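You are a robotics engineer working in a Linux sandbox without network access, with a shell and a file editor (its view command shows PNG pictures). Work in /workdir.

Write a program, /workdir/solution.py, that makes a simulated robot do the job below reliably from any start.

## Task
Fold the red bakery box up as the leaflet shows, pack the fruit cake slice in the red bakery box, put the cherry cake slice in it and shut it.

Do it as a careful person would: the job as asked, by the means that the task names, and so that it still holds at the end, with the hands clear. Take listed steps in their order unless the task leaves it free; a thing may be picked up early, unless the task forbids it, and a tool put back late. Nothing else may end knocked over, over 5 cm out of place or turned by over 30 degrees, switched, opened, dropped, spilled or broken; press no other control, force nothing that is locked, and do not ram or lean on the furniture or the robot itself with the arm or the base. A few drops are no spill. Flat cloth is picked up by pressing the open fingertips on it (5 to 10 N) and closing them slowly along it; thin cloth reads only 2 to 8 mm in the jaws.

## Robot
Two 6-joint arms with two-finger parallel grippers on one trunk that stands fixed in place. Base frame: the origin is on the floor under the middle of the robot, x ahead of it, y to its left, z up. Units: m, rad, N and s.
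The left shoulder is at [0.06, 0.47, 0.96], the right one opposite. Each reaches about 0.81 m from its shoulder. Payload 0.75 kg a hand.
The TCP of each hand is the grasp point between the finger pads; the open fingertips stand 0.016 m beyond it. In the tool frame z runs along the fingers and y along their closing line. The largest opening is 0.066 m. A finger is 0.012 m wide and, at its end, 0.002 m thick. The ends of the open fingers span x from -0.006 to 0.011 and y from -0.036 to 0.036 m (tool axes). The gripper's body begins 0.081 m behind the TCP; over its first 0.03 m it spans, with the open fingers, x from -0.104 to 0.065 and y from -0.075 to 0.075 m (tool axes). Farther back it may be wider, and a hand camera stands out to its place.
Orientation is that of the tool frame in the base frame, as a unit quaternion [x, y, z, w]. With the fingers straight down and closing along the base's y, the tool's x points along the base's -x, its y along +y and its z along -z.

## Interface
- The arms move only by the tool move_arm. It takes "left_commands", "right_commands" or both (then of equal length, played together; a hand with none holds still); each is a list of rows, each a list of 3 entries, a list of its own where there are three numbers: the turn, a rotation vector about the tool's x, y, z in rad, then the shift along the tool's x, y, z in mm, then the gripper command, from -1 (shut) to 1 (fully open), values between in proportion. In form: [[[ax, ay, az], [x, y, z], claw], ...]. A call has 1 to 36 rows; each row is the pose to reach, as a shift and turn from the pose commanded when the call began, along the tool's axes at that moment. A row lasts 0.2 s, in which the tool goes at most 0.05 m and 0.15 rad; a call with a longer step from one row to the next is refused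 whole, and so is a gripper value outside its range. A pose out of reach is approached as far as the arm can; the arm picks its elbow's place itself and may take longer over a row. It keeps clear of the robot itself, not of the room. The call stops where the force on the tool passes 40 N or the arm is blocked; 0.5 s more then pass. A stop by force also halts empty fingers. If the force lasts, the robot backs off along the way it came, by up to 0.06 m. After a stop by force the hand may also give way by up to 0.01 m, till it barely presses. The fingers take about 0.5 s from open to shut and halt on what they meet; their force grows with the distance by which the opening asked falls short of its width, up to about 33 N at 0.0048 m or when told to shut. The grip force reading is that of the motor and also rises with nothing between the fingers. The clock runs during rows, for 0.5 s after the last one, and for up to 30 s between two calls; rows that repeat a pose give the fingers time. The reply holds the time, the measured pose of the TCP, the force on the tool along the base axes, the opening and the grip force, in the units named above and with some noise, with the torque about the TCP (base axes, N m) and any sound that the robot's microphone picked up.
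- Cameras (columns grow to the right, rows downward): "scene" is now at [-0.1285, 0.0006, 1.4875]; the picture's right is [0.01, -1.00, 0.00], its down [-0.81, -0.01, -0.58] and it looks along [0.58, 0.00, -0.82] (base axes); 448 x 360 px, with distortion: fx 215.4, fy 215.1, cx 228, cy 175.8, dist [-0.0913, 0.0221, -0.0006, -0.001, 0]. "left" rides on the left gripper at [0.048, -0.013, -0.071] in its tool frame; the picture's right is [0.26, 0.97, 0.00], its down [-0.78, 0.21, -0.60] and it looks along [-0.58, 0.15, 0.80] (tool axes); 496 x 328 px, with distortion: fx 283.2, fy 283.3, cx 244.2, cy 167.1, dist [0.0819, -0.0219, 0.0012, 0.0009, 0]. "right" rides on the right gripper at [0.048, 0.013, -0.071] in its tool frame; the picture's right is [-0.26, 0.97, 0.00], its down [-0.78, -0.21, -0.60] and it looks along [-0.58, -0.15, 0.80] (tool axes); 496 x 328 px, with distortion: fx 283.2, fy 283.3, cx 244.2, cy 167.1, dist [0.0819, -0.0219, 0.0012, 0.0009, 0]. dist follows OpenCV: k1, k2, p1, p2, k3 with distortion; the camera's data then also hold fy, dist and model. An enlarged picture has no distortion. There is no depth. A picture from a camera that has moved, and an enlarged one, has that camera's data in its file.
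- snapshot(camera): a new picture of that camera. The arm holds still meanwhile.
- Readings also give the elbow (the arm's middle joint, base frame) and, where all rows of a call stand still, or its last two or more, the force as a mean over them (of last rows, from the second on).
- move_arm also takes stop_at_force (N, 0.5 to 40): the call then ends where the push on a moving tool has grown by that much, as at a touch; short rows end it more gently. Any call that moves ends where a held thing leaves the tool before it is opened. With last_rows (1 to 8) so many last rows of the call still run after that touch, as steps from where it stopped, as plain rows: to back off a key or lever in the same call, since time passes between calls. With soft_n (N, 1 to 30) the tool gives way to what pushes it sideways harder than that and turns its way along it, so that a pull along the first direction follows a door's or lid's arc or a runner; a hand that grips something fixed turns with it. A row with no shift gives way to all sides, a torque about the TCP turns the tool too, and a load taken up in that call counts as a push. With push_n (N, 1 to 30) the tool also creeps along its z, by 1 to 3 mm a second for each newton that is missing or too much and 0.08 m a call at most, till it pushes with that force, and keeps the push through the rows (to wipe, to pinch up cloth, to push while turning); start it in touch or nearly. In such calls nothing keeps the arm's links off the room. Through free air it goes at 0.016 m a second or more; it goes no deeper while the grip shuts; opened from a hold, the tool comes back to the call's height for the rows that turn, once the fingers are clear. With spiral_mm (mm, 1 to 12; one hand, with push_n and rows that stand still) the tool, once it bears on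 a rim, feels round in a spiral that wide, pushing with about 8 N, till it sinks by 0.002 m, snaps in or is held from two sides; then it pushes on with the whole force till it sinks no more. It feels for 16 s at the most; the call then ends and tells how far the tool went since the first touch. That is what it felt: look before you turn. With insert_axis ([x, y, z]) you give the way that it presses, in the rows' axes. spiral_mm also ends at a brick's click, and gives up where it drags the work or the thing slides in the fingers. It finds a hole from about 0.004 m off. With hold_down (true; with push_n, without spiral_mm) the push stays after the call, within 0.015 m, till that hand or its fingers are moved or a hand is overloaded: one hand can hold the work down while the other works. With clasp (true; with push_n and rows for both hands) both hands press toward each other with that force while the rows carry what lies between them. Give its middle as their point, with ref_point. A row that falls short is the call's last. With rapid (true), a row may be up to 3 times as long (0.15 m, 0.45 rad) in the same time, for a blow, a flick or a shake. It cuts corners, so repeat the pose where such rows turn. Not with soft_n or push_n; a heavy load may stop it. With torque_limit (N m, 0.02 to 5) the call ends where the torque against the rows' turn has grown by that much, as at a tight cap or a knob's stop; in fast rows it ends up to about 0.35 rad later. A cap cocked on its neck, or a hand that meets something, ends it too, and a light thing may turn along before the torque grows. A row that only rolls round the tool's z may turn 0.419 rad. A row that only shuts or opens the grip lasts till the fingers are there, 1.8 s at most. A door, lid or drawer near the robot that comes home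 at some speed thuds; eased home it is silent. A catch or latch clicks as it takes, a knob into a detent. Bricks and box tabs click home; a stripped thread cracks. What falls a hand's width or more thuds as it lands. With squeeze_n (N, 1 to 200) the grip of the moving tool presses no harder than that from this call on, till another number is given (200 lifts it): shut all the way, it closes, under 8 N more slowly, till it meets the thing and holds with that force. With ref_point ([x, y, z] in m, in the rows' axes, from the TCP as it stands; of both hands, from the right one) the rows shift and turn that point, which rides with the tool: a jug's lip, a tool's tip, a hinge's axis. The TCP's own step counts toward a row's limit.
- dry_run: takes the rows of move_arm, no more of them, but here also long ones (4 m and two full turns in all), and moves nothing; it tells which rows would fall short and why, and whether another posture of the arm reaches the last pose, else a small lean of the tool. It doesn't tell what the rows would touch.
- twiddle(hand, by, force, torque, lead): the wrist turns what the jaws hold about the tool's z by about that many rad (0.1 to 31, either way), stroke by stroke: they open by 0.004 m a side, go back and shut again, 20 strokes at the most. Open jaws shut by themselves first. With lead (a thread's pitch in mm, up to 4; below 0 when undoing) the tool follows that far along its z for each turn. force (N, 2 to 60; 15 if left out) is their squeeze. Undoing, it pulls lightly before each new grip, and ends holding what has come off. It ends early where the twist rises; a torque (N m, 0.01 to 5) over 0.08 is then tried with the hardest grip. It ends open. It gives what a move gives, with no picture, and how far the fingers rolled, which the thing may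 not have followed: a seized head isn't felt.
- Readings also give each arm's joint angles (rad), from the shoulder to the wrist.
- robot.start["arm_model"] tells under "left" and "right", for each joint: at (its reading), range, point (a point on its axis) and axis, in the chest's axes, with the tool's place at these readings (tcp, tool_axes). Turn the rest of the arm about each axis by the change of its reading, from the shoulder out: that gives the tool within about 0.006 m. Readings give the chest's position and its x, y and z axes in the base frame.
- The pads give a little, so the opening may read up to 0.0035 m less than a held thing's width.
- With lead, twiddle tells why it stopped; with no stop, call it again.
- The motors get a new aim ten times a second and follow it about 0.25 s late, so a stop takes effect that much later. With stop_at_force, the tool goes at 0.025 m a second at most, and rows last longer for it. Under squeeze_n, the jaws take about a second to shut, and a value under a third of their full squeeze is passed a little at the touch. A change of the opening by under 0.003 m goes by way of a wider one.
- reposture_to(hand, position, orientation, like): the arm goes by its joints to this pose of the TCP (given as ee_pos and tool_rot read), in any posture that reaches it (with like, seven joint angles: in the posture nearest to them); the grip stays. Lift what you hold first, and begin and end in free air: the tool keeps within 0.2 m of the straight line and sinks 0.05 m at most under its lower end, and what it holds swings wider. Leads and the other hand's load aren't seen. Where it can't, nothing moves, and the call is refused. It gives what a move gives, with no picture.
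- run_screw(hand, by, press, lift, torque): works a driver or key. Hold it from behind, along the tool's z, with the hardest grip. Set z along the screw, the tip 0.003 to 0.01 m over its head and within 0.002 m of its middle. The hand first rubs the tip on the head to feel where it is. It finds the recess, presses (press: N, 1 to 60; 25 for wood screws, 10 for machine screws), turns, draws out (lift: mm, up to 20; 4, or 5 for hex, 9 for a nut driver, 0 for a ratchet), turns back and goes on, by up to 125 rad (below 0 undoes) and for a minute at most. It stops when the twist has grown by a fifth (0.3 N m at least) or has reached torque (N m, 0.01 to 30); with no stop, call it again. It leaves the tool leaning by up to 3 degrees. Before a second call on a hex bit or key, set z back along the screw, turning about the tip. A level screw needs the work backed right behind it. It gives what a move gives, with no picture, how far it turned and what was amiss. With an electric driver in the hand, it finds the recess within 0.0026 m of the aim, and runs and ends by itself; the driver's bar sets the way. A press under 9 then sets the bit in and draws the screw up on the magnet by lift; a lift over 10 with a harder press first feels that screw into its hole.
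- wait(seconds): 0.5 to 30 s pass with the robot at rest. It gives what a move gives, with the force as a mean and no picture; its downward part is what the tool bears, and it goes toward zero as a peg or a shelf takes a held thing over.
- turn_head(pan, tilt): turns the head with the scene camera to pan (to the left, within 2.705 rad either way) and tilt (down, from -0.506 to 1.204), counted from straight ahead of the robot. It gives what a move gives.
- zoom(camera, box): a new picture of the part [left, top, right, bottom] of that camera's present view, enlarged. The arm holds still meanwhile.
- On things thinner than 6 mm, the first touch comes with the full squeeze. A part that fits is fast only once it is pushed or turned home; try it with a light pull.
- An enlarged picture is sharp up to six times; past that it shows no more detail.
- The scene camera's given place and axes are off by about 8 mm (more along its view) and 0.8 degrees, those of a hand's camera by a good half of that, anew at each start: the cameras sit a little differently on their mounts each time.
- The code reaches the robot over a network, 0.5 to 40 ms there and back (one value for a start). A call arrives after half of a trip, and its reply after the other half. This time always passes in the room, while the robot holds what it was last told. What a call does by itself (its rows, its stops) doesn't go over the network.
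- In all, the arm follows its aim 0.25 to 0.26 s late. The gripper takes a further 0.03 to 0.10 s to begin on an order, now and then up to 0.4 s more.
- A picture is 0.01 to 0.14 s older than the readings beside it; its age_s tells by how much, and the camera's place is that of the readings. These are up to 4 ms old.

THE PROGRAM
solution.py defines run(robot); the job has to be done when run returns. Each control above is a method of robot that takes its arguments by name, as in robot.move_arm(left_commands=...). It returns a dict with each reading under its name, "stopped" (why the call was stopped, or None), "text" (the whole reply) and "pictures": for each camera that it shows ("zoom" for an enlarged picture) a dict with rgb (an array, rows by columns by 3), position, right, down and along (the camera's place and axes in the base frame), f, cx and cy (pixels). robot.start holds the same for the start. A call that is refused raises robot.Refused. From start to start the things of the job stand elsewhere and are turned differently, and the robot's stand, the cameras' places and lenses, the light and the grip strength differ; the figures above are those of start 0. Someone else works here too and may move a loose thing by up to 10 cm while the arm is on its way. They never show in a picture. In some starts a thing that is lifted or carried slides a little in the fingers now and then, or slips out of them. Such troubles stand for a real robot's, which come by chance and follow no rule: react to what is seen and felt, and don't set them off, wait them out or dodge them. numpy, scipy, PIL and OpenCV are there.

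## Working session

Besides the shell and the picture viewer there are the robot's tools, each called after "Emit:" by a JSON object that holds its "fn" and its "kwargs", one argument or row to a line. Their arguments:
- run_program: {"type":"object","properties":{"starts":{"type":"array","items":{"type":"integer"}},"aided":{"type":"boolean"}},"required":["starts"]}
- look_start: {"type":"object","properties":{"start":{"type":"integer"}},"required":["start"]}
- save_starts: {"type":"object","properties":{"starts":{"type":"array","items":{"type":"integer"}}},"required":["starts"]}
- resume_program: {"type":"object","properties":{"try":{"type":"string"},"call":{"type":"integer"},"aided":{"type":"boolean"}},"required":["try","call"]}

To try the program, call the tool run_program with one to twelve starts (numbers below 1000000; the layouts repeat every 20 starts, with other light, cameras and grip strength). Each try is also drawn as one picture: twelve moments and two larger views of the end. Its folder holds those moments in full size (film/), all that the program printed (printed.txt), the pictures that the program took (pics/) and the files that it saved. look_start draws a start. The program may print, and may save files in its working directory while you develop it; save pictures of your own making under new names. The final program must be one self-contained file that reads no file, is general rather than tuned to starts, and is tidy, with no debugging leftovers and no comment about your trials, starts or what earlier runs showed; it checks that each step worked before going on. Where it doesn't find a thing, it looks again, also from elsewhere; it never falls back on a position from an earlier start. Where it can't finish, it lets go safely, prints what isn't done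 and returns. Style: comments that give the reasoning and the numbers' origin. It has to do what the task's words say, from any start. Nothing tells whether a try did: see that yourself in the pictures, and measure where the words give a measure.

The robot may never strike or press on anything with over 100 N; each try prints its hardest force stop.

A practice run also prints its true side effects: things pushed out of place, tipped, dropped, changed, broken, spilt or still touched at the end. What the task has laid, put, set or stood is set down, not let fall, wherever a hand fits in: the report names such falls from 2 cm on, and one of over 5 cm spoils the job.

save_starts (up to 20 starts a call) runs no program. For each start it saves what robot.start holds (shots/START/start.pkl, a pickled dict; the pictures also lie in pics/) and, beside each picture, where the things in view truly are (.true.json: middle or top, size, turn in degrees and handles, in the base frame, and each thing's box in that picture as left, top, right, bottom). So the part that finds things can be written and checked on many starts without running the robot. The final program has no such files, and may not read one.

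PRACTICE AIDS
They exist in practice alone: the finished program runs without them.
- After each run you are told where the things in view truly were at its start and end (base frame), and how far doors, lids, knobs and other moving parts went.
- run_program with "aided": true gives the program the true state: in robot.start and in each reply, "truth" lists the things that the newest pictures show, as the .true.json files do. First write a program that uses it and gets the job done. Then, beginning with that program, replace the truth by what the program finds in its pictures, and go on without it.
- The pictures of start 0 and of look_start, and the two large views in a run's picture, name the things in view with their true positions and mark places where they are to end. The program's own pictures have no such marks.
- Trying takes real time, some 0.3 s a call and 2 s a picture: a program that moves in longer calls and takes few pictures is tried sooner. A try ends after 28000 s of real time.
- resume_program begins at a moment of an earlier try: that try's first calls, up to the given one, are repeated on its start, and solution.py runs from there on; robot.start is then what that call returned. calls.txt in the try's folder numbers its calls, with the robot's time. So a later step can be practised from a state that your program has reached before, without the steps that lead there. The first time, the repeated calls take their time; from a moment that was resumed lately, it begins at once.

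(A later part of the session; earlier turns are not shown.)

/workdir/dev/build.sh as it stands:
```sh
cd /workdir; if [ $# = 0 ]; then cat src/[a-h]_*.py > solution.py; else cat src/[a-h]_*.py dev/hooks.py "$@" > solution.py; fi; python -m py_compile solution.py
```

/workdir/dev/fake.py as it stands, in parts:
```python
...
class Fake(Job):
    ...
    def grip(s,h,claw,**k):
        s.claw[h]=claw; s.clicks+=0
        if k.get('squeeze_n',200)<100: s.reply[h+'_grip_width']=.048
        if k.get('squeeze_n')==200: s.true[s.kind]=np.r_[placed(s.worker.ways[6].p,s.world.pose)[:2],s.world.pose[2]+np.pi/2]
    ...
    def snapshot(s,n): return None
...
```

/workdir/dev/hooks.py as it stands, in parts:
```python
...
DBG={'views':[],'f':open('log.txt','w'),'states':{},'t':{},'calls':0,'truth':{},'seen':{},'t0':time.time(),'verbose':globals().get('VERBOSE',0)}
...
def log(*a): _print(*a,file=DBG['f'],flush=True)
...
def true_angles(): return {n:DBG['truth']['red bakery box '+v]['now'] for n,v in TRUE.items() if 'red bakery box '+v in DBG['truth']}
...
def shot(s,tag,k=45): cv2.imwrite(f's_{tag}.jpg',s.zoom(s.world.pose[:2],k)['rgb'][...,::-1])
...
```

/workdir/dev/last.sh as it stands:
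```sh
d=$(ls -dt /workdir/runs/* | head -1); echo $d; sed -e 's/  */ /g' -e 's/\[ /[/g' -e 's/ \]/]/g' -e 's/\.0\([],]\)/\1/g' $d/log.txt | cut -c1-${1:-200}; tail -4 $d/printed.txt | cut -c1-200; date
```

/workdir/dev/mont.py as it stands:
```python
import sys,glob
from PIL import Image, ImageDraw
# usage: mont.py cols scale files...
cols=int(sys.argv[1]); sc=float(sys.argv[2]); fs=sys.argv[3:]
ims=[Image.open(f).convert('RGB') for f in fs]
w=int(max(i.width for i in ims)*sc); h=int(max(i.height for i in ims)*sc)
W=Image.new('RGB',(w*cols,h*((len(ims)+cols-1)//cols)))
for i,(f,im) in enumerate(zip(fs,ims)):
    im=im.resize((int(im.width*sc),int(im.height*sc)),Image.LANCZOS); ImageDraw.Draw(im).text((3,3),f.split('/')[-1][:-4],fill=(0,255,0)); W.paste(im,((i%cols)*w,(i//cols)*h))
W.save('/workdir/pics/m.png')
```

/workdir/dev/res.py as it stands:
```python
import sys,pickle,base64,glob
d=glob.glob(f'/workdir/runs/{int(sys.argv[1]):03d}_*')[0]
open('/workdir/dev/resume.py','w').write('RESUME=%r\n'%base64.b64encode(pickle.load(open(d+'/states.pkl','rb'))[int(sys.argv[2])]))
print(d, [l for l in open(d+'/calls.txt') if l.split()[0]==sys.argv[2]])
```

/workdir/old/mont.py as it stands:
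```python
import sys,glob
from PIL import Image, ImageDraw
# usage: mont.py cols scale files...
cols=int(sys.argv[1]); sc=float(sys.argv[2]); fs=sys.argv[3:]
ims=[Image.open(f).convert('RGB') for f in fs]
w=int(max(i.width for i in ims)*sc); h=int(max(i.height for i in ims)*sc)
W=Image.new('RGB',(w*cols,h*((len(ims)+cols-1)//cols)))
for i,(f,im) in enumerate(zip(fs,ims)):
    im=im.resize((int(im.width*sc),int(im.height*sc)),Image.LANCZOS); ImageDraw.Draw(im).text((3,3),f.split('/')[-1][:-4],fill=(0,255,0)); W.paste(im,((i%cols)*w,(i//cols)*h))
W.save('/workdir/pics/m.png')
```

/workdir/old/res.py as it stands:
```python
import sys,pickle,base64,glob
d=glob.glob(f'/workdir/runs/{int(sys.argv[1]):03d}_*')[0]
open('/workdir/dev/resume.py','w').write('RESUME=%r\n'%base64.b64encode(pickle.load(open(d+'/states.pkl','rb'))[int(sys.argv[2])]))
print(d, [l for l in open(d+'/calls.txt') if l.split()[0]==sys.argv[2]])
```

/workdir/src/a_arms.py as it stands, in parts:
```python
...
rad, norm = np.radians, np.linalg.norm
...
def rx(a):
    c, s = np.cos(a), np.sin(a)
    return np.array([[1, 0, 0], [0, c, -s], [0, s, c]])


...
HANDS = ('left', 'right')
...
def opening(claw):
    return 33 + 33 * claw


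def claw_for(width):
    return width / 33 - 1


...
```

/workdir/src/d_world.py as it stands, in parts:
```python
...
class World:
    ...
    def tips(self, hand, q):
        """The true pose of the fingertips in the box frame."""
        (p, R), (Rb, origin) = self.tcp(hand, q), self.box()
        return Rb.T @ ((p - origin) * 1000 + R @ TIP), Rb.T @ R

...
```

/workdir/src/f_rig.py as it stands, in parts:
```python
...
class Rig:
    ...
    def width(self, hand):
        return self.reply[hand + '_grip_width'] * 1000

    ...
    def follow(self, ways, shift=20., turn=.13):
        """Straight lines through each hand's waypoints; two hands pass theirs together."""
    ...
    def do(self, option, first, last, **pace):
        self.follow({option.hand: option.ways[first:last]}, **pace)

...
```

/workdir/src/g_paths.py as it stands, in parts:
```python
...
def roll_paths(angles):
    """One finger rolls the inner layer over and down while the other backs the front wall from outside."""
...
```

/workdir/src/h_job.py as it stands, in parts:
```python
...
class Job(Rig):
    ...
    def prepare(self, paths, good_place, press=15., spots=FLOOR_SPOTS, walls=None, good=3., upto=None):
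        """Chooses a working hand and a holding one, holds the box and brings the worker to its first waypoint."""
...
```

```bash
cd /workdir; cat > dev/e1.py <<'E'
LIMIT=1500
def test(s):
    angles=s.world.angles(); option=s.prepare(roll_paths(angles),'front'); h=option.hand
    def note(tag):
        t=true_angles(); log(tag,f"f{t['front']:.0f} t{t['top']:.0f} i{t['inner']:.0f} eR{t['front earR']:.0f} eL{t['front earL']:.0f} sR{t['sideR']:.0f} sL{t['sideL']:.0f}",s.tips(h)[0].round(),np.round(s.reply[h+'_ft_force']),f'w{s.width(h):.1f}',[round(v*1000) for v in DBG['truth']['red bakery box']['centre']],DBG['truth']['red bakery box']['yaw'])
    for i in range(1,9):
        s.do(option,i,i+1); s.snapshot('scene'); note(f'{i} {option.ways[i].p.round()} w{opening(option.ways[i].claw):.0f}')
        if i>2: shot(s,f'{i}',32)
E
python dev/res.py 70 408; sh dev/build.sh dev/resume.py dev/e1.py
```

```text
/workdir/runs/070_start4 ['408 604.2 s zoom\n']
```

Emit:
{"fn": "resume_program", "kwargs": {
  "try": "runs/070_start4",
  "call": 408,
  "aided": true
}}

```text
start 4: the program ran to its end; ended at 624 s after 31 calls; force stops 0; side effects: sb box front is still touched; sb box inner is still touched; sb box right side is still touched; picture: runs/073_start4/film.png
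truly, at the start (base frame, m): red bakery box middle [0.422, -0.005, 0.741], turned -5.0 degrees; fruit cake slice middle [0.386, -0.314, 0.76], turned -114.0 degrees; red bakery box inside top [0.422, -0.003, 0.743], turned -5.0 degrees; cherry cake slice middle [0.466, -0.356, 0.76], turned -121.0 degrees; serving board middle [0.426, -0.335, 0.745], turned -117.0 degrees; red bakery box left back ear middle [0.329, 0.103, 0.741], turned to 0.0 degrees (shut 90.0, open 0.0); red bakery box left side middle [0.32, 0.004, 0.741], turned to -0.0 degrees (shut 90.0, open 0.0); red bakery box inner wall middle [0.408, -0.161, 0.741], turned to 0.0 degrees (shut 90.0, open 0.0); red bakery box back wall middle [0.431, 0.094, 0.741], turned to -0.0 degrees (shut 90.0, open 0.0); red bakery box wall top middle [0.411, -0.133, 0.741], turned to -0.0 degrees (shut 90.0, open 0.0); red bakery box left lid wing middle [0.349, 0.2, 0.741], turned to 0.0 degrees (shut 90.0, open 0.0); red bakery box left front ear middle [0.312, -0.096, 0.741], turned to -0.0 degrees (shut 90.0, open 0.0); red bakery box front wall middle [0.413, -0.104, 0.741], turned to -0.0 degrees (shut 90.0, open 0.0); red bakery box lid middle [0.439, 0.189, 0.741], turned to 0.0 degrees (shut 90.0, open 0.0); red bakery box right front ear middle [0.515, -0.114, 0.741], turned to -0.0 degrees (shut 90.0, open 0.0); red bakery box right back ear middle [0.533, 0.085, 0.741], turned to 0.0 degrees (shut 90.0, open 0.0)
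truly, at the end (base frame, m): red bakery box middle [0.383, 0.098, 0.741], turned 2.0 degrees; red bakery box inside top [0.383, 0.1, 0.743], turned 2.0 degrees; red bakery box right side middle [0.46, 0.101, 0.767], turned to 90.0 degrees (shut 90.0, open 0.0); red bakery box inner wall middle [0.386, 0.036, 0.773], turned to 116.3 degrees (shut 90.0, open 0.0); red bakery box front wall middle [0.387, 0.024, 0.767], turned to 89.6 degrees (shut 90.0, open 0.0); red bakery box wall top middle [0.387, 0.026, 0.795], turned to 46.1 degrees (shut 90.0, open 0.0); red bakery box left side middle [0.305, 0.095, 0.767], turned to 86.0 degrees (shut 90.0, open 0.0); red bakery box right front ear middle [0.434, 0.029, 0.767], turned to 89.6 degrees (shut 90.0, open 0.0); red bakery box right back ear middle [0.456, 0.2, 0.767], turned to -1.1 degrees (shut 90.0, open 0.0); red bakery box back wall middle [0.379, 0.198, 0.741], turned to 0.1 degrees (shut 90.0, open 0.0); red bakery box left back ear middle [0.301, 0.194, 0.767], turned to -0.5 degrees (shut 90.0, open 0.0); red bakery box right lid wing middle [0.466, 0.299, 0.742], turned to 0.1 degrees (shut 90.0, open 0.0); red bakery box lid middle [0.375, 0.292, 0.742], turned to -0.1 degrees (shut 90.0, open 0.0); red bakery box left lid wing middle [0.284, 0.291, 0.742], turned to 0.1 degrees (shut 90.0, open 0.0); red bakery box lid flap middle [0.371, 0.382, 0.742], turned to 0.0 degrees (shut 90.0, open 0.0); red bakery box leaflet middle [0.748, -0.096, 0.873], turned -83.0 degrees
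truly, parts that move: red bakery box left back ear turns from 90 (shut) to 0 (open) degrees: 0 at the start, -0.7 to 0 on the way, -0.5 at the end; red bakery box left side turns from 90 (shut) to 0 (open) degrees: -0 at the start, -0 to 89.7 on the way, 86 at the end; red bakery box inner wall turns from 90 (shut) to 0 (open) degrees: 0 at the start, -0.4 to 116.3 on the way, 116.3 at the end; red bakery box back wall turns from 90 (shut) to 0 (open) degrees: -0 at the start, -0.1 to 0.4 on the way, 0.1 at the end; red bakery box wall top turns from 90 (shut) to 0 (open) degrees: -0 at the start, -0.5 to 52.5 on the way, 46.1 at the end; red bakery box left lid wing turns from 90 (shut) to 0 (open) degrees: 0 at the start, 0 to 0.1 on the way, 0.1 at the end; red bakery box left front ear turns from 90 (shut) to 0 (open) degrees: -0 at the start, -0.6 to 138.2 on the way, 94.8 at the end; red bakery box front wall turns from 90 (shut) to 0 (open) degrees: -0 at the start, -0 to 95.6 on the way, 89.6 at the end
```

```bash
cd /workdir; sh dev/last.sh; d=$(ls -dt runs/* | head -1); python dev/mont.py 3 .8 $d/s_*.jpg
```

```text
/workdir/runs/073_start4
#408 plan r1.9/g21/az63t22[-35,-80,83] l0.3/g28/az0t0[76,12,27] 0s
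1 [-35. -149. 83.] w54 f52 t28 i12 eR87 eL80 sR90 sL79 [-35. -149. 80.] [2. 2. 5.] w53.9 [383, 95, 741] 3.0
2 [-35. -80. 83.] w54 f84 t31 i13 eR89 eL88 sR90 sL77 [-35. -83. 79.] [-9. -14. 1.] w53.9 [383, 95, 741] 3.0
3 [-35. -56. 69.] w54 f91 t32 i33 eR91 eL96 sR90 sL78 [-35. -61. 66.] [-8. -21. 5.] w53.7 [383, 97, 741] 3.0
4 [-35. -50. 42.] w54 f91 t27 i69 eR98 eL95 sR90 sL80 [-33. -51. 47.] [-7. -16. 12.] w54.0 [383, 98, 741] 3.0
5 [-35. -53. 25.] w47 f90 t27 i88 eR90 eL95 sR90 sL82 [-33. -50. 34.] [-5. -10. 12.] w47.8 [383, 98, 741] 3.0
6 [-35. -58. 16.] w35 f89 t28 i103 eR90 eL95 sR90 sL83 [-34. -53. 30.] [-8. -17. 18.] w37.5 [383, 98, 741] 2.0
7 [-35. -64. 12.] w23 f89 t35 i108 eR90 eL95 sR90 sL84 [-33. -57. 26.] [-7. -13. 16.] w29.7 [383, 98, 741] 2.0
8 [-35. -71. 9.] w10 f90 t46 i116 eR90 eL95 sR90 sL86 [-33. -63. 25.] [-7. -15. 16.] w18.0 [383, 98, 741] 2.0
END 474 623.8 {'move_arm': (13, 18), 'zoom': (7, 3), 'snapshot': (11, 6)} sideR=90 sideL=86 feR=90 feL=95 front=90 top=46 inner=116 <r 383 98 z1 2 t0> <f 386 -314 z20 -114 t0> <c 466 -356 z20 -121 t0>
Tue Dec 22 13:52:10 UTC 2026
```

View /workdir/pics/m.png

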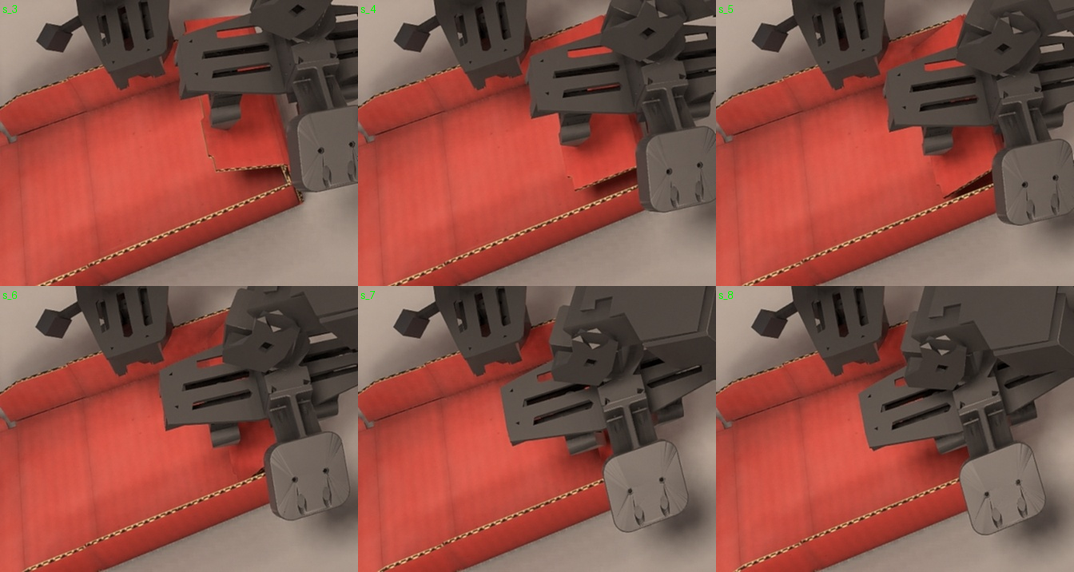

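```bash
cd /workdir; grep -v '^==' runs/069_start0/log.txt | sed -e 's/  */ /g' | cut -c1-170 | head -24; grep -n 'measured' runs/070_start4/log.txt | sed -e 's/  */ /g' | cut -c1-150 | sed -n 20,30p; grep -l 'top=' runs/0[2-6]*/log.txt | wc -l
```

```text
#81 plan r1.5/g20/az90t37[95,-109,30] l0.2/g33/az0t0[-76,0,27] 1s
#86 to[-76 0 27] sideR=81 sideL=79 <r 381 116 z1 4 t0> <f 536 -107 z20 -56 t0> <c 613 -61 z20 -63 t0> l[-78 -18 30] F[ 1 -4 5] w35.7
#87 grip sideL=89 l[-77 -17 29] F[ 3 -3 6] w2.2
#88 to[-76 0 27] l[-77 -17 29] F[ 1 -3 10] w2.1
!! 90 right hand out of reach, approached as far as the arm can: row 4 (row 4: joint 5 at its end (1 is at the shoul
>> folding front earR: a pose was out of reach
#93 to[-77 -17 79] sideL=79 l[-76 -17 80] F[ 0 2 -8] w23.8
#96 t127 measured sideR 80(81) [382. 120. 4.] 
#97 t127 measured sideL 77(79) [382. 120. 4.] 
#98 t127 measured feR 1(-0) [382. 120. 4.] 
#99 t127 measured feL -1(-1) [382. 120. 4.] 
#100 t127 measured front -1(0) top 1(-0) inner 1(-0) [382. 120. 4.] 
#101 plan r1.4/g20/az90t37[95,-109,30] l0.2/g33/az0t0[-76,0,27] 1s
#106 to[-76 0 27] l[-77 0 28] F[ 2 -2 4] w35.7
#107 grip sideL=89 l[-77 0 27] F[ 4 -3 8] w1.9
#108 to[-76 0 27] l[-77 0 27] F[ 4 -4 12] w1.8
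#110 to[ 110 -109 27] r[ 109 -110 29] F[-17 -14 6] w0.0
#111 to[ 53 -46 38] sideR=74 feR=131 r[ 51 -46 37] F[-15 -18 4] w0.0
#113 to[ 53 -134 82] feR=76 r[ 52 -133 80] F[13 13 -6] w0.0
#114 to[-76 0 92] sideL=79 l[-77 -1 92] F[-1 1 -7] w35.7
#117 t150 measured sideR 73(73) feR 75(76) [382. 121. 4.] 
#117 plan r0.6/g19/az90t12[-101,-109,28] l0.5/g33/az0t0[36,36,3] 2s
#123 to[36 36 15] l[37 39 14] F[ 3 -2 5] w0.0
#124 to[36 36 3] l[35 40 3] F[ 0 2 20] w0.0
46:#306 t419 measured sideL 79(80) feL 80(80) [382. 98. 5.] feL=80
49:#325 t451 measured front -0(1) top 1(-0) inner 1(-0) [383. 98. 4.] 
51:#339 t475 measured front -1(0) top 1(-0) inner 2(-0) [383. 97. 5.] 
53:#353 t505 measured front -0(0) top 1(-0) inner 1(0) [383. 97. 4.] 
55:#365 t526 measured front 1(1) top 0(-0) inner 0(-0) [383. 97. 4.] 
57:#380 t550 measured front -0(0) top 1(0) inner 1(0) [383. 97. 4.] 
59:#394 t575 measured front -0(0) top 1(-0) inner 1(0) [383. 97. 4.] 
61:#408 t604 measured front 52(54) top 21(28) inner 21(12) [383. 97. 4.] front=54 top=28 inner=12
65:>> locking the front wall: stopped in row 1 (right hand): the force on the tool passed its limit at 40 N (the readings are from after the stop); th
66:#427 t634 measured sideR 79(79) top 21(28) inner 20(67) [377. 110. 2.] inner=67 <r 379 110 z1 1 t0>
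67:#428 t634 measured sideL 80(80) top 21(28) inner 20(67) [377. 110. 2.] 
20
```

```bash
cd /workdir; grep -v '^==' runs/069_start0/log.txt | sed -e 's/  */ /g' | cut -c1-150 | grep -E 'top|inner|front=|click|side.=' | sed -n 8,40p; for f in $(grep -l 'top=' runs/0[2-6]*/log.txt | tail -12| head -10); do echo $f; grep -oE '(front|top|inner|side.)=[-0-9]+' $f | tr '\n' ' ' | cut -c1-420; echo; done
```

```text
#127 to[-53 -47 39] sideL=124 <r 386 114 z1 5 t0> r[-53 -48 39] F[-12 -21 4] w0.0
#129 to[ -56 -116 92] sideL=79 feL=4 r[ -56 -118 94] F[10 16 -4] w0.0
!! 136 stopped in row 7 (right hand): the force on the tool passed its limit at 40 N (the readings are from after the
>> folding front earL: stopped in row 7 (right hand): the force on the tool passed its limit at 40 N (the readings are from after the stop); the comma
#139 to[45 49 54] sideL=84 feL=8 <r 416 130 z2 13 t0> l[46 50 55] F[ 0 2 -8] w0.0
#140 to[-59 -76 73] sideL=79 r[-58 -77 73] F[10 18 -5] w0.0
#147 t192 measured front 0(0) top 1(1) inner 1(1) [417. 136. 13.] 
#154 grip sideR=89 l[74 -1 26] F[0 0 8] w1.8
#158 to[-53 -47 39] sideL=88 feL=143 r[-52 -48 40] F[-10 -20 3] w0.2
#160 to[ -65 -120 89] sideL=77 feL=82 r[ -66 -120 90] F[10 14 -4] w0.2
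#161 to[76 0 92] sideR=82 l[77 1 94] F[-2 2 -7] w35.7
#184 t259 measured front 49(50) top 26(45) inner 25(2) [411. 136. 12.] feR=80 front=50 top=45 <r 411 130 z2 12 t0>
!! 206 heard: click, click
#212 t294 measured front 90(90) [378. 96. 4.] sideR=90 sideL=89 feR=90 feL=90 front=90 top=79 inner=100 <r 377 90 z2 3 t0>
#249 t354 measured back 37(37) lid 5(6) [377. 95. 4.] beR=84 beL=84 top=72 inner=107 back=37 lid=6
#304 t452 measured top 77(70) back 42(40) lid 12(15) [370. 101. 6.] <r 370 95 z1 6 t0>
#320 t472 measured feR 89(82) front 86(51) top 78(49) inner 105(62) back 40(45) lid 22(16) wingL 88(88) [375. 97. 4.] feR=82 feL=86 beR=80 front=51 to
#323 to[ 0 191 181] sideR=83 l[ -2 192 181] F[2 0 7] w35.6
#327 to[ 0 77 212] sideL=92 beL=89 back=55 lid=26 flap=48 <r 382 76 z7 -5 t4> l[ 10 91 206] F[-14 35 -10] w2.7
#329 to[ 0 213 202] sideL=88 beL=80 back=14 flap=51 <r 378 86 z1 3 t0> l[ 0 214 202] F[ 1 1 -9] w36.0
#332 t494 measured feR 89(80) front 86(51) top 78(48) inner 105(60) back 14(14) lid 10(26) flap 53(51) [379. 93. 3.] 
#333 to[-76 -23 91] sideL=80 feL=82 r[-77 -25 91] F[ 7 16 -4] w36.2
#337 to[-12 -71 29] feR=76 feL=75 front=28 top=55 lid=11 <r 376 106 z17 3 t12> l[-13 -76 37] F[ 3 -5 4] w35.9
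#338 grip front=5 top=36 inner=48 back=9 <r 375 147 z2 3 t0> l[-13 -71 28] F[-2 2 4] w2.0
#339 to[-12 119 142] sideR=79 front=47 top=49 inner=56 back=42 lid=17 <r 368 251 z42 2 t34> l[-15 116 137] F[-8 0 7] w2.0
#341 to[-12 -71 29] front=8 top=31 inner=51 back=13 lid=11 <r 375 147 z2 3 t1> l[-11 -71 31] F[ 14 -20 -5] w2.0
#342 to[-12 -71 84] front=16 top=39 l[-12 -70 86] F[-2 2 -7] w35.8
#345 t519 measured sideL 86(78) feR 89(76) feL 90(77) front 86(16) top 78(39) inner 105(51) back 41(12) lid -6(11) [377. 146. 15.] 
#355 grip sideL=89 <r 373 159 z1 11 t0> l[-76 -2 27] F[ 3 -4 8] w2.0
#357 to[-111 -103 92] sideL=79 l[-111 -103 94] F[ 0 2 -8] w35.9
#399 t583 measured feR 89(76) feL 86(77) front 86(16) top 79(39) inner 107(51) back 45(7) lid -15(10) flap 56(50) [356. 57. 7.] 
#400 t583 measured feR 89(76) feL 86(77) front 86(16) top 79(39) inner 107(51) back 44(7) lid -15(10) wingR 98(93) [356. 55. 6.] 
#401 t583 measured feR 89(76) feL 86(77) front 86(16) top 79(39) inner 107(51) back 42(7) lid -15(10) wingL 82(88) [356. 49. 6.] 
runs/056_start0/log.txt
sideR=89 sideL=89 front=90 top=77 inner=103 

runs/057_start0/log.txt
sideR=89 sideL=89 front=90 top=77 inner=103 

runs/058_start0/log.txt
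sideR=89 sideL=88 front=90 top=77 inner=103 

runs/059_start0/log.txt
sideR=89 sideL=89 front=90 top=77 inner=103 inner=102 inner=104 top=72 inner=108 inner=106 

runs/060_start0/log.txt
sideR=89 sideL=89 front=90 top=74 inner=106 inner=104 

runs/061_start0/log.txt
sideR=89 sideL=89 front=90 top=74 inner=105 top=80 inner=101 top=84 inner=97 top=88 inner=92 top=90 inner=90 top=92 inner=88 

runs/062_start0/log.txt
sideR=89 sideL=89 front=90 top=74 inner=105 

runs/063_start0/log.txt
sideR=89 sideL=89 front=90 top=77 inner=103 top=74 inner=106 inner=104 top=76 inner=103 

runs/064_start0/log.txt
sideR=89 sideL=89 front=90 top=77 inner=103 top=73 inner=107 inner=106 

runs/065_start0/log.txt
sideR=89 sideL=89 front=90 top=73 inner=106 
```

```bash
cd /workdir; cat > dev/e1.py <<'E'
LIMIT=1500
def test(s):
    angles=s.world.angles(); option=s.prepare(roll_paths(angles),'front'); h=option.hand; W=option.ways
    def note(tag):
        s.snapshot('scene'); t=true_angles(); log(tag,f"f{t['front']:.0f} t{t['top']:.0f} i{t['inner']:.0f} eR{t['front earR']:.0f} eL{t['front earL']:.0f} sR{t['sideR']:.0f} sL{t['sideL']:.0f}",s.tips(h)[0].round(),np.round(s.reply[h+'_ft_force']),f'w{s.width(h):.1f}',[round(v*1000) for v in DBG['truth']['red bakery box']['centre']],DBG['truth']['red bakery box']['yaw'])
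    s.do(option,1,2); s.do(option,2,4); note(3)
    for c in HANDS: cv2.imwrite(f's_3{c}.jpg',s.snapshot(c)['rgb'][...,::-1])
    s.do(option,4,5); note(4)
    for c in HANDS: cv2.imwrite(f's_4{c}.jpg',s.snapshot(c)['rgb'][...,::-1])
    shot(s,'4z',22)
    for i in (5,6,7,8):
        w=W[i]; s.follow({h:[w._replace(claw=max(w.claw,claw_for(s.width(h)+2)))]}); note(f'{i} open')
        s.follow({h:[w]}); note(f'{i} {w.p.round()} w{opening(w.claw):.0f}')
    for c in HANDS: cv2.imwrite(f's_8{c}.jpg',s.snapshot(c)['rgb'][...,::-1])
    s.follow({h:[W[8]._replace(claw=claw_for(26))]}); note('open')
    s.follow({h:[W[8]]}); note('8')
    s.grip(h,-1); note('grip'); home=W[8]._replace(claw=-1)
    for k in range(3):
        s.follow({h: [home._replace(R=rx(rad(lean)) @ home.R) for lean in (7, 7, 7, -4, -4)]}); note('rock')
E
sh dev/build.sh dev/resume.py dev/e1.py
```

```text
(no output)
```

Emit:
{"fn": "resume_program", "kwargs": {
  "try": "runs/070_start4",
  "call": 408,
  "aided": true
}}

```text
start 4: the program ran to its end; ended at 626 s after 28 calls; force stops 0; side effects: sb box front is still touched; sb box inner is still touched; sb box right side is still touched; picture: runs/074_start4/film.png
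truly, at the start (base frame, m): red bakery box middle [0.422, -0.005, 0.741], turned -5.0 degrees; fruit cake slice middle [0.386, -0.314, 0.76], turned -114.0 degrees; red bakery box inside top [0.422, -0.003, 0.743], turned -5.0 degrees; cherry cake slice middle [0.466, -0.356, 0.76], turned -121.0 degrees; serving board middle [0.426, -0.335, 0.745], turned -117.0 degrees; red bakery box left back ear middle [0.329, 0.103, 0.741], turned to 0.0 degrees (shut 90.0, open 0.0); red bakery box left side middle [0.32, 0.004, 0.741], turned to -0.0 degrees (shut 90.0, open 0.0); red bakery box inner wall middle [0.408, -0.161, 0.741], turned to 0.0 degrees (shut 90.0, open 0.0); red bakery box back wall middle [0.431, 0.094, 0.741], turned to -0.0 degrees (shut 90.0, open 0.0); red bakery box wall top middle [0.411, -0.133, 0.741], turned to -0.0 degrees (shut 90.0, open 0.0); red bakery box left lid wing middle [0.349, 0.2, 0.741], turned to 0.0 degrees (shut 90.0, open 0.0); red bakery box left front ear middle [0.312, -0.096, 0.741], turned to -0.0 degrees (shut 90.0, open 0.0); red bakery box front wall middle [0.413, -0.104, 0.741], turned to -0.0 degrees (shut 90.0, open 0.0); red bakery box lid middle [0.439, 0.189, 0.741], turned to 0.0 degrees (shut 90.0, open 0.0); red bakery box right front ear middle [0.515, -0.114, 0.741], turned to -0.0 degrees (shut 90.0, open 0.0); red bakery box right back ear middle [0.533, 0.085, 0.741], turned to 0.0 degrees (shut 90.0, open 0.0)
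truly, at the end (base frame, m): red bakery box middle [0.384, 0.095, 0.743], turned 4.0 degrees; fruit cake slice middle [0.386, -0.314, 0.76], turned -114.0 degrees; red bakery box inside top [0.384, 0.097, 0.744], turned 4.0 degrees; red bakery box right side middle [0.461, 0.1, 0.768], turned to 90.0 degrees (shut 90.0, open 0.0); red bakery box inner wall middle [0.388, 0.038, 0.778], turned to 107.4 degrees (shut 90.0, open 0.0); red bakery box front wall middle [0.389, 0.021, 0.769], turned to 88.8 degrees (shut 90.0, open 0.0); red bakery box wall top middle [0.389, 0.023, 0.797], turned to 42.4 degrees (shut 90.0, open 0.0); red bakery box left side middle [0.307, 0.09, 0.769], turned to 86.3 degrees (shut 90.0, open 0.0); red bakery box right back ear middle [0.455, 0.199, 0.768], turned to -1.0 degrees (shut 90.0, open 0.0); red bakery box back wall middle [0.378, 0.195, 0.742], turned to -0.1 degrees (shut 90.0, open 0.0); red bakery box left back ear middle [0.3, 0.189, 0.768], turned to -0.5 degrees (shut 90.0, open 0.0); red bakery box right lid wing middle [0.463, 0.298, 0.742], turned to 0.1 degrees (shut 90.0, open 0.0); red bakery box lid middle [0.372, 0.289, 0.742], turned to 0.1 degrees (shut 90.0, open 0.0); red bakery box left lid wing middle [0.28, 0.286, 0.743], turned to 0.2 degrees (shut 90.0, open 0.0); red bakery box lid flap middle [0.366, 0.378, 0.742], turned to 0.0 degrees (shut 90.0, open 0.0); red bakery box leaflet middle [0.748, -0.096, 0.873], turned -83.0 degrees
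truly, parts that move: red bakery box left back ear turns from 90 (shut) to 0 (open) degrees: 0 at the start, -0.5 to 0 on the way, -0.5 at the end; red bakery box left side turns from 90 (shut) to 0 (open) degrees: -0 at the start, -0 to 86.3 on the way, 86.3 at the end; red bakery box inner wall turns from 90 (shut) to 0 (open) degrees: 0 at the start, 0 to 107.4 on the way, 107.4 at the end; red bakery box back wall turns from 90 (shut) to 0 (open) degrees: -0 at the start, -0.2 to 0.4 on the way, -0.1 at the end; red bakery box wall top turns from 90 (shut) to 0 (open) degrees: -0 at the start, -0 to 43.9 on the way, 42.4 at the end; red bakery box left lid wing turns from 90 (shut) to 0 (open) degrees: 0 at the start, 0 to 0.2 on the way, 0.2 at the end; red bakery box left front ear turns from 90 (shut) to 0 (open) degrees: -0 at the start, -0 to 95.7 on the way, 89.5 at the end; red bakery box front wall turns from 90 (shut) to 0 (open) degrees: -0 at the start, -0 to 90.7 on the way, 88.8 at the end
```

```bash
cd /workdir; sh dev/last.sh; d=$(ls -dt runs/* | head -1); python dev/mont.py 3 .9 $d/s_*.jpg
```

```text
/workdir/runs/074_start4
#408 plan r1.9/g21/az63t22[-35,-80,83] l0.3/g28/az0t0[76,12,27] 0s
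3 f91 t33 i32 eR90 eL96 sR90 sL78 [-33. -60. 66.] [-8. -19. 5.] w53.6 [383, 98, 741] 3.0
4 f91 t33 i66 eR92 eL95 sR90 sL81 [-32. -52. 44.] [-6. -15. 11.] w54.0 [383, 98, 741] 3.0
5 open f90 t35 i87 eR92 eL92 sR90 sL83 [-37. -52. 25.] [-5. -10. 7.] w56.2 [383, 98, 741] 3.0
5 [-35. -53. 25.] w47 f88 t39 i91 eR92 eL89 sR90 sL84 [-37. -53. 23.] [-7. -13. 6.] w46.8 [383, 97, 741] 3.0
6 open f88 t41 i99 eR92 eL89 sR90 sL85 [-39. -57. 13.] [-6. -10. 4.] w49.4 [383, 97, 741] 3.0
!! 434 stopped in row 1 (right hand): the held thing left the tool; the commanded pose is now the measured one
STUCK stopped in row 1 (right hand): the held thing left the tool; the commanded pose is now the measured one
END 28 626.2 {'move_arm': (12, 18), 'zoom': (2, 1), 'snapshot': (12, 5), 'reposture_to': (2, 3)} sideR=90 sideL=86 feR=92 feL=90 front=89 top=42 inner=107 <r 384 95 z3 4 t0> <f 386 -314 z20 -114 t0> <
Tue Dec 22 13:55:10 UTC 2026
```

View /workdir/pics/m.png

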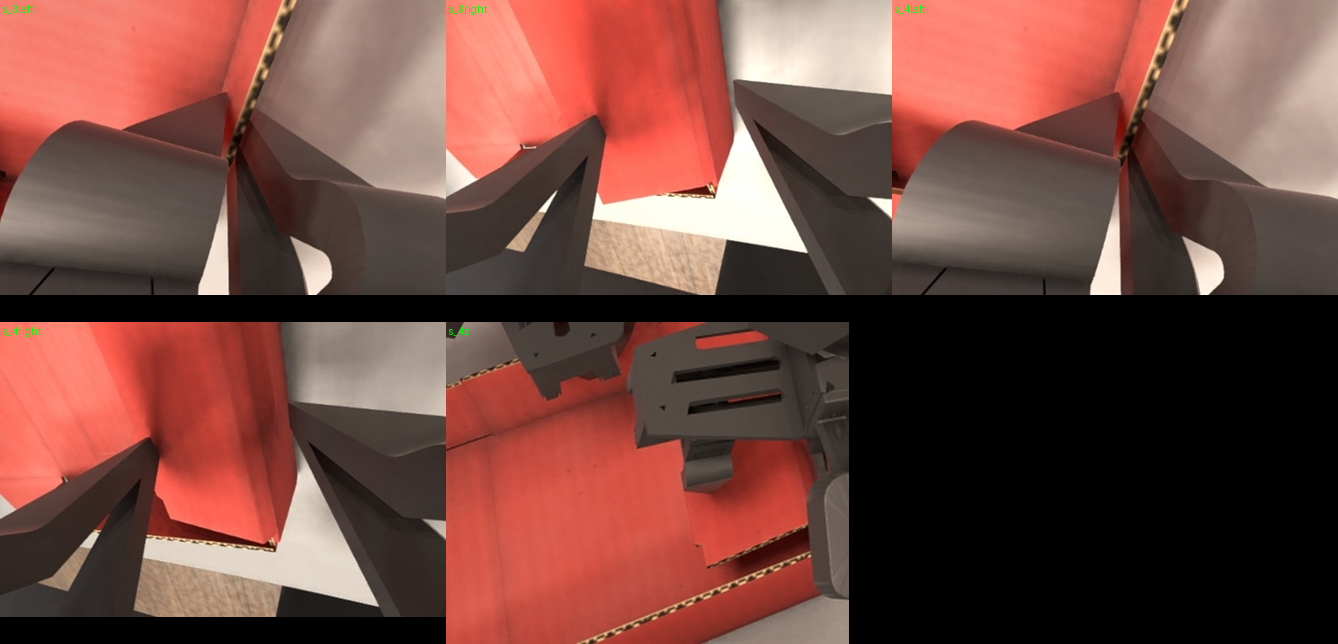

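```bash
cd /workdir; grep -n 'def ' src/c_vision.py; sed -n '/^def find_card_edges/,/^class TopView/p' src/c_vision.py; cat dev/meas.py
```

```text
7:def axes_of(camera):
11:def carried(camera, R, position):
15:def nudged(camera, shift, turn):
19:def seen_from(camera, R, origin):
24:def project(camera, points):
35:def edge_normals(camera, points, tangents, outward):
43:def sample(image, at, border=None):
49:def smooth(rgb, sigma):
53:def robot_mask(rgb):
61:def steepest(gradient, peaks, offsets):
67:def robust_step(J, residuals, state, scales, trust):
77:def find_card_edges(camera, angles, redness, robot, reach, without):
98:def fit_mount(camera, width):
110:    def corrected(x):  # the mounts are off by some 4 mm and 0.3 degrees
130:    def __init__(self, camera, angles, creases):
150:    def cut_edges(self, angles, rows):
157:    def cover(self, angles, names):
170:    def score(self, angles):
177:def disc(radius):
181:def fill_hull(mask, pixels):
189:def best_angles(cameras, before, expected, creases):
195:    def merit(angles):
216:    def __init__(self, camera, low, high, scale, z=0.):
236:    def pixels(self, points):
240:    def cover(self, shapes, pose):
246:    def grown(self, mask, *steps):
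252:    def match(self, evidence, shapes, near):
270:    def search(self, evidence, shapes, near, span, step):
277:    def find_box(self, angles, near, span):
280:    def find_board(self):
284:    def cake(self, kind):
292:    def hull(self, mask):
295:    def find_table(self, known):
300:    def find_leaflet(self, known):
310:def part_with(mask, seed):
318:def fit_slice(camera, pose, z):
def find_card_edges(camera, angles, redness, robot, reach, without):
    """Looks across each visible edge of the model for the place where the red falls off."""
    eye = camera['position']
    points, outward, normals, facing = edge_points(angles, eye)
    at, across = edge_normals(camera, points, np.cross(normals, outward), outward)
    inside = ((at > 2) & (at < np.array(redness.shape[::-1]) - 3)).all(1) & ((points - eye) @ camera['along'] > 25)
    i = np.flatnonzero(inside & (np.abs(facing) > .15) & ~hidden(angles, eye, points) & ~edges_of(without))
    if not len(i):
        return i, at[i], across[i], facing[i]
    offsets = np.arange(-reach - 2, reach + 2.01, .5)
    lines = at[i, None] + across[i, None] * offsets[:, None]
    profile, covered, offsets = sample(redness, lines), sample(robot, lines, 1), offsets[3:-3]
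    level, inner = np.percentile(profile.max(1), 70), profile[:, :-6]
    drop = (inner - profile[:, 6:]) / (np.abs(inner + .25 * level) + 1e-6)
    drop *= (covered[:, :-6] + covered[:, 6:] < .5) & (inner > .3 * level)
    peaks = np.argmax(np.minimum(drop, .6) * (1 - .4 * np.abs(offsets) / reach), 1)
    found = at[i] + across[i] * steepest(profile[:, 2:-4] - profile[:, 4:-2], peaks, offsets)[:, None]
    good = drop[np.arange(len(i)), peaks] > .25
    return i[good], found[good], across[i][good], np.sign(facing[i][good])


def fit_mount(camera, width):
    """Corrects a hand camera's place in the tool frame by the edges of the fingers, which it always sees."""
    rows = []
    for side in (1, -1):
        y = width / 2 - .1
        for u in np.linspace(2, 30, 12):
            rows.append([(8.25 + .2 * u, side * (y + 1.9 + .42 * u), 15.9 - u), (.2, side * .42, -1), (1, 0, .3)])
            rows.append([(-1.65 - .35 * u, side * (y + .1 * u), 15.9 - u), (-.35, side * .1, -1), (0, -side, 0)])
        rows += [[(x, side * y, 15.9), (1, 0, 0), (0, -side, 0)] for x in np.linspace(.3, 6.3, 6)]
    points, tangents, outward = np.array(rows).transpose(1, 0, 2)
    light = np.log(smooth(camera['rgb'].max(2), .7) + 15)

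    def corrected(x):  # the mounts are off by some 4 mm and 0.3 degrees
        return nudged(camera, x[:3] * 4, x[3:] * .005)

    x = np.zeros(6)
    for reach in (40, 25, 15, 8, 4, 3, 3):
        at, across = edge_normals(corrected(x), points, tangents, outward)
        offsets = np.arange(-reach, reach + .01, .5)
        profile = sample(light, at[:, None] + across[:, None] * offsets[:, None])
        rise = profile[:, 2:] - profile[:, :-2]
        residuals = -steepest(np.exp(profile[:, 2:]) - np.exp(profile[:, :-2]), rise.argmax(1), offsets[1:-1])
        usable = (rise.max(1) > .1) & (at[:, 0] > 5) & (at < np.array(light.shape[::-1]) - 6).all(1)
        J = np.column_stack([((project(corrected(x + e * .02), points) - at) * across).sum(1) / .02 for e in np.eye(6)])
        x = x + robust_step(J, residuals, x, np.maximum(.6, reach / 2 * .75 ** np.arange(8)), usable)[0]
    return {k: corrected(x)[k] for k in ('position',) + AXES}


class Silhouette:
    """Rates crease angles by how well the card's outline covers the red in a picture. Where red stands before red,
    the pale cut edges tell instead. Unlike the fit of edges this needs no good first guess."""

    def __init__(self, camera, angles, creases):
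        rgb, self.camera, self.eye, self.axes = camera['rgb'], camera, camera['position'], axes_of(camera)
        self.f, self.centre = camera['f'] / 2, np.array([camera['cx'], camera['cy']]) / 2
        self.moving = moved_by(creases)
        mm = camera['f'] / norm(np.vstack(card_polygons(angles, self.moving)).mean(0) - self.eye)
        r, g, b = smooth(rgb, .8).transpose(2, 0, 1)
        red, free = (r > 1.4 * g) & (g - b < .2 * (r - b)), 1 - robot_mask(rgb)  # wood and cake are yellower
        grid = np.stack(np.meshgrid(np.arange(rgb.shape[1] // 2), np.arange(rgb.shape[0] // 2)), -1)
        rays = np.dstack([(grid - self.centre) / self.f, np.ones(grid.shape[:2])])
        self.areas = sample((2 * np.float32(red) - 1) * free, project(camera, self.eye + rays @ self.axes.T), 0)
        self.areas *= (2 / mm) ** 2 * ~self.cover(angles, [n for n in NAMES if n not in self.moving])

        pale = cv2.morphologyEx(np.minimum((g + 4) / (r + 4), .8), cv2.MORPH_TOPHAT, disc(5 * mm))
        lines = smooth(cv2.dilate(np.clip(pale * 10 - .4, 0, 1) * free, disc(1.5 * mm)), 1.5 * mm)
        self.lines = lines - .3 * free * cv2.erode(np.float32(red), disc(3 * mm))
        own = edges_of(self.moving)
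        self.rows = EDGES[own]
        for at in self.cut_edges(angles, EDGES[~own])[0]:  # lines that the other panels account for
            cv2.circle(self.lines, np.int32(at).tolist(), round(4 * mm), 0, -1)

    def cut_edges(self, angles, rows):
        """Where the edges that are in sight show, and how squarely their cut faces are turned to the eye."""
        points, outward = edge_points(angles, self.eye, rows, np.zeros(len(rows)))[:2]
        rays = points - self.eye
        seen = (rays @ self.axes[:, 2] > 20) & ~hidden(angles, self.eye, points, rows)
        return project(self.camera, points[seen]), -((outward * rays).sum(1) / norm(rays, axis=1))[seen]

    def cover(self, angles, names):
        mask = np.zeros(self.areas.shape, np.uint8)
        for polygon in card_polygons(angles, names):
            p = (polygon - self.eye) @ self.axes
            ahead = p[:, 2] > 20
            if not ahead.all():  # only the part in front of the camera is drawn
                cut = ahead != np.roll(ahead, -1)
                a, b = p[cut], np.roll(p, -1, 0)[cut]
                p = np.vstack([p[ahead], a + (b - a) * (20 - a[:, 2:]) / (b - a)[:, 2:]])
            if len(p):
                fill_hull(mask, p[:, :2] / p[:, 2:] * self.f + self.centre)
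        return mask > 0

    def score(self, angles):
        """The red less the other colours under the moving panels, in square mm; a line counts as 12 mm wide."""
        at, squareness = self.cut_edges(angles, self.rows)
        lines = sample(self.lines, at[None], 0)[0] @ np.clip(2.5 * squareness, 0, 1) if len(at) else 0
        return float(self.areas[self.cover(angles, self.moving)].sum() + 4 * 12 * lines)


def disc(radius):
    return cv2.getStructuringElement(cv2.MORPH_ELLIPSE, (2 * round(radius) + 1,) * 2)


def fill_hull(mask, pixels):
    cv2.fillConvexPoly(mask, cv2.convexHull(np.round(pixels * 16).astype(np.int32)), 1, shift=4)


# How far each crease can stand open or overbent when it is left alone.
ANGLE_RANGE = {'roll': 184, 'flap': 120, 'wingR': 120, 'wingL': 120}


def best_angles(cameras, before, expected, creases):
    """The angles of these creases that fit the pictures best."""
    silhouettes = [Silhouette(camera, expected, creases) for camera in cameras]
    # Where the pictures don't tell, a bias keeps an angle at what was expected; a stronger one if it was left alone.
    bias = {c: 3 if abs(angle_of(before, c) - angle_of(expected, c)) > 3 else 15 for c in creases}

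    def merit(angles):
        return (sum(silhouette.score(angles) for silhouette in silhouettes)
                - sum(bias[c] * abs(angle_of(angles, c) - angle_of(expected, c)) for c in creases))

    best = expected
    # Creases in a row can make up for each other, so neighbours are searched together: widely, then finely.
    groups = list(zip(creases, creases[1:])) or [creases]
    for wide, group in product((True, False), groups):
        ticks = [np.arange(0, ANGLE_RANGE.get(c, 96) + 1, 8) if wide else angle_of(best, c) + np.arange(-6, 7, 2)
                 for c in group]
        best = max([best] + [bent(best, **dict(zip(group, values))) for values in product(*ticks)], key=merit)
    return best


class TopView:
exec(open('/workdir/dev/offl.py').read())
def redo(V,m,creases=None,show=None):
    call,cr,expected,before,P,n0,n1,t=m; cr=creases or cr; vs=[v for v in V[n0:n1] if v[1]!='slice']; k=-2 if vs[-1][1]!='scene' else -1; w=world_at(vs[k-1]); vs=vs[k:]; t0=time.time()
    w.fit(*pic(vs[0]),20,moved_by(cr)); C=[w.camera_in_box(*pic(v)) for v in vs]; best=best_angles(C,before,expected,cr); T={**expected,**t}; S=[Silhouette(c,expected,cr) for c in C]
    print(call,*[f"{short(c)} e{angle_of(expected,c):.0f} b{angle_of(best,c):.0f}({angle_of(T,c):.0f})" for c in cr],'score exp/best/true',*[[round(s.score(a)) for s in S] for a in (expected,best,bent(best,**{c:angle_of(T,c) for c in cr}))],f'{time.time()-t0:.1f}s')
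    if show is not None: show+=[draw(c,best,1) for c in C]
```

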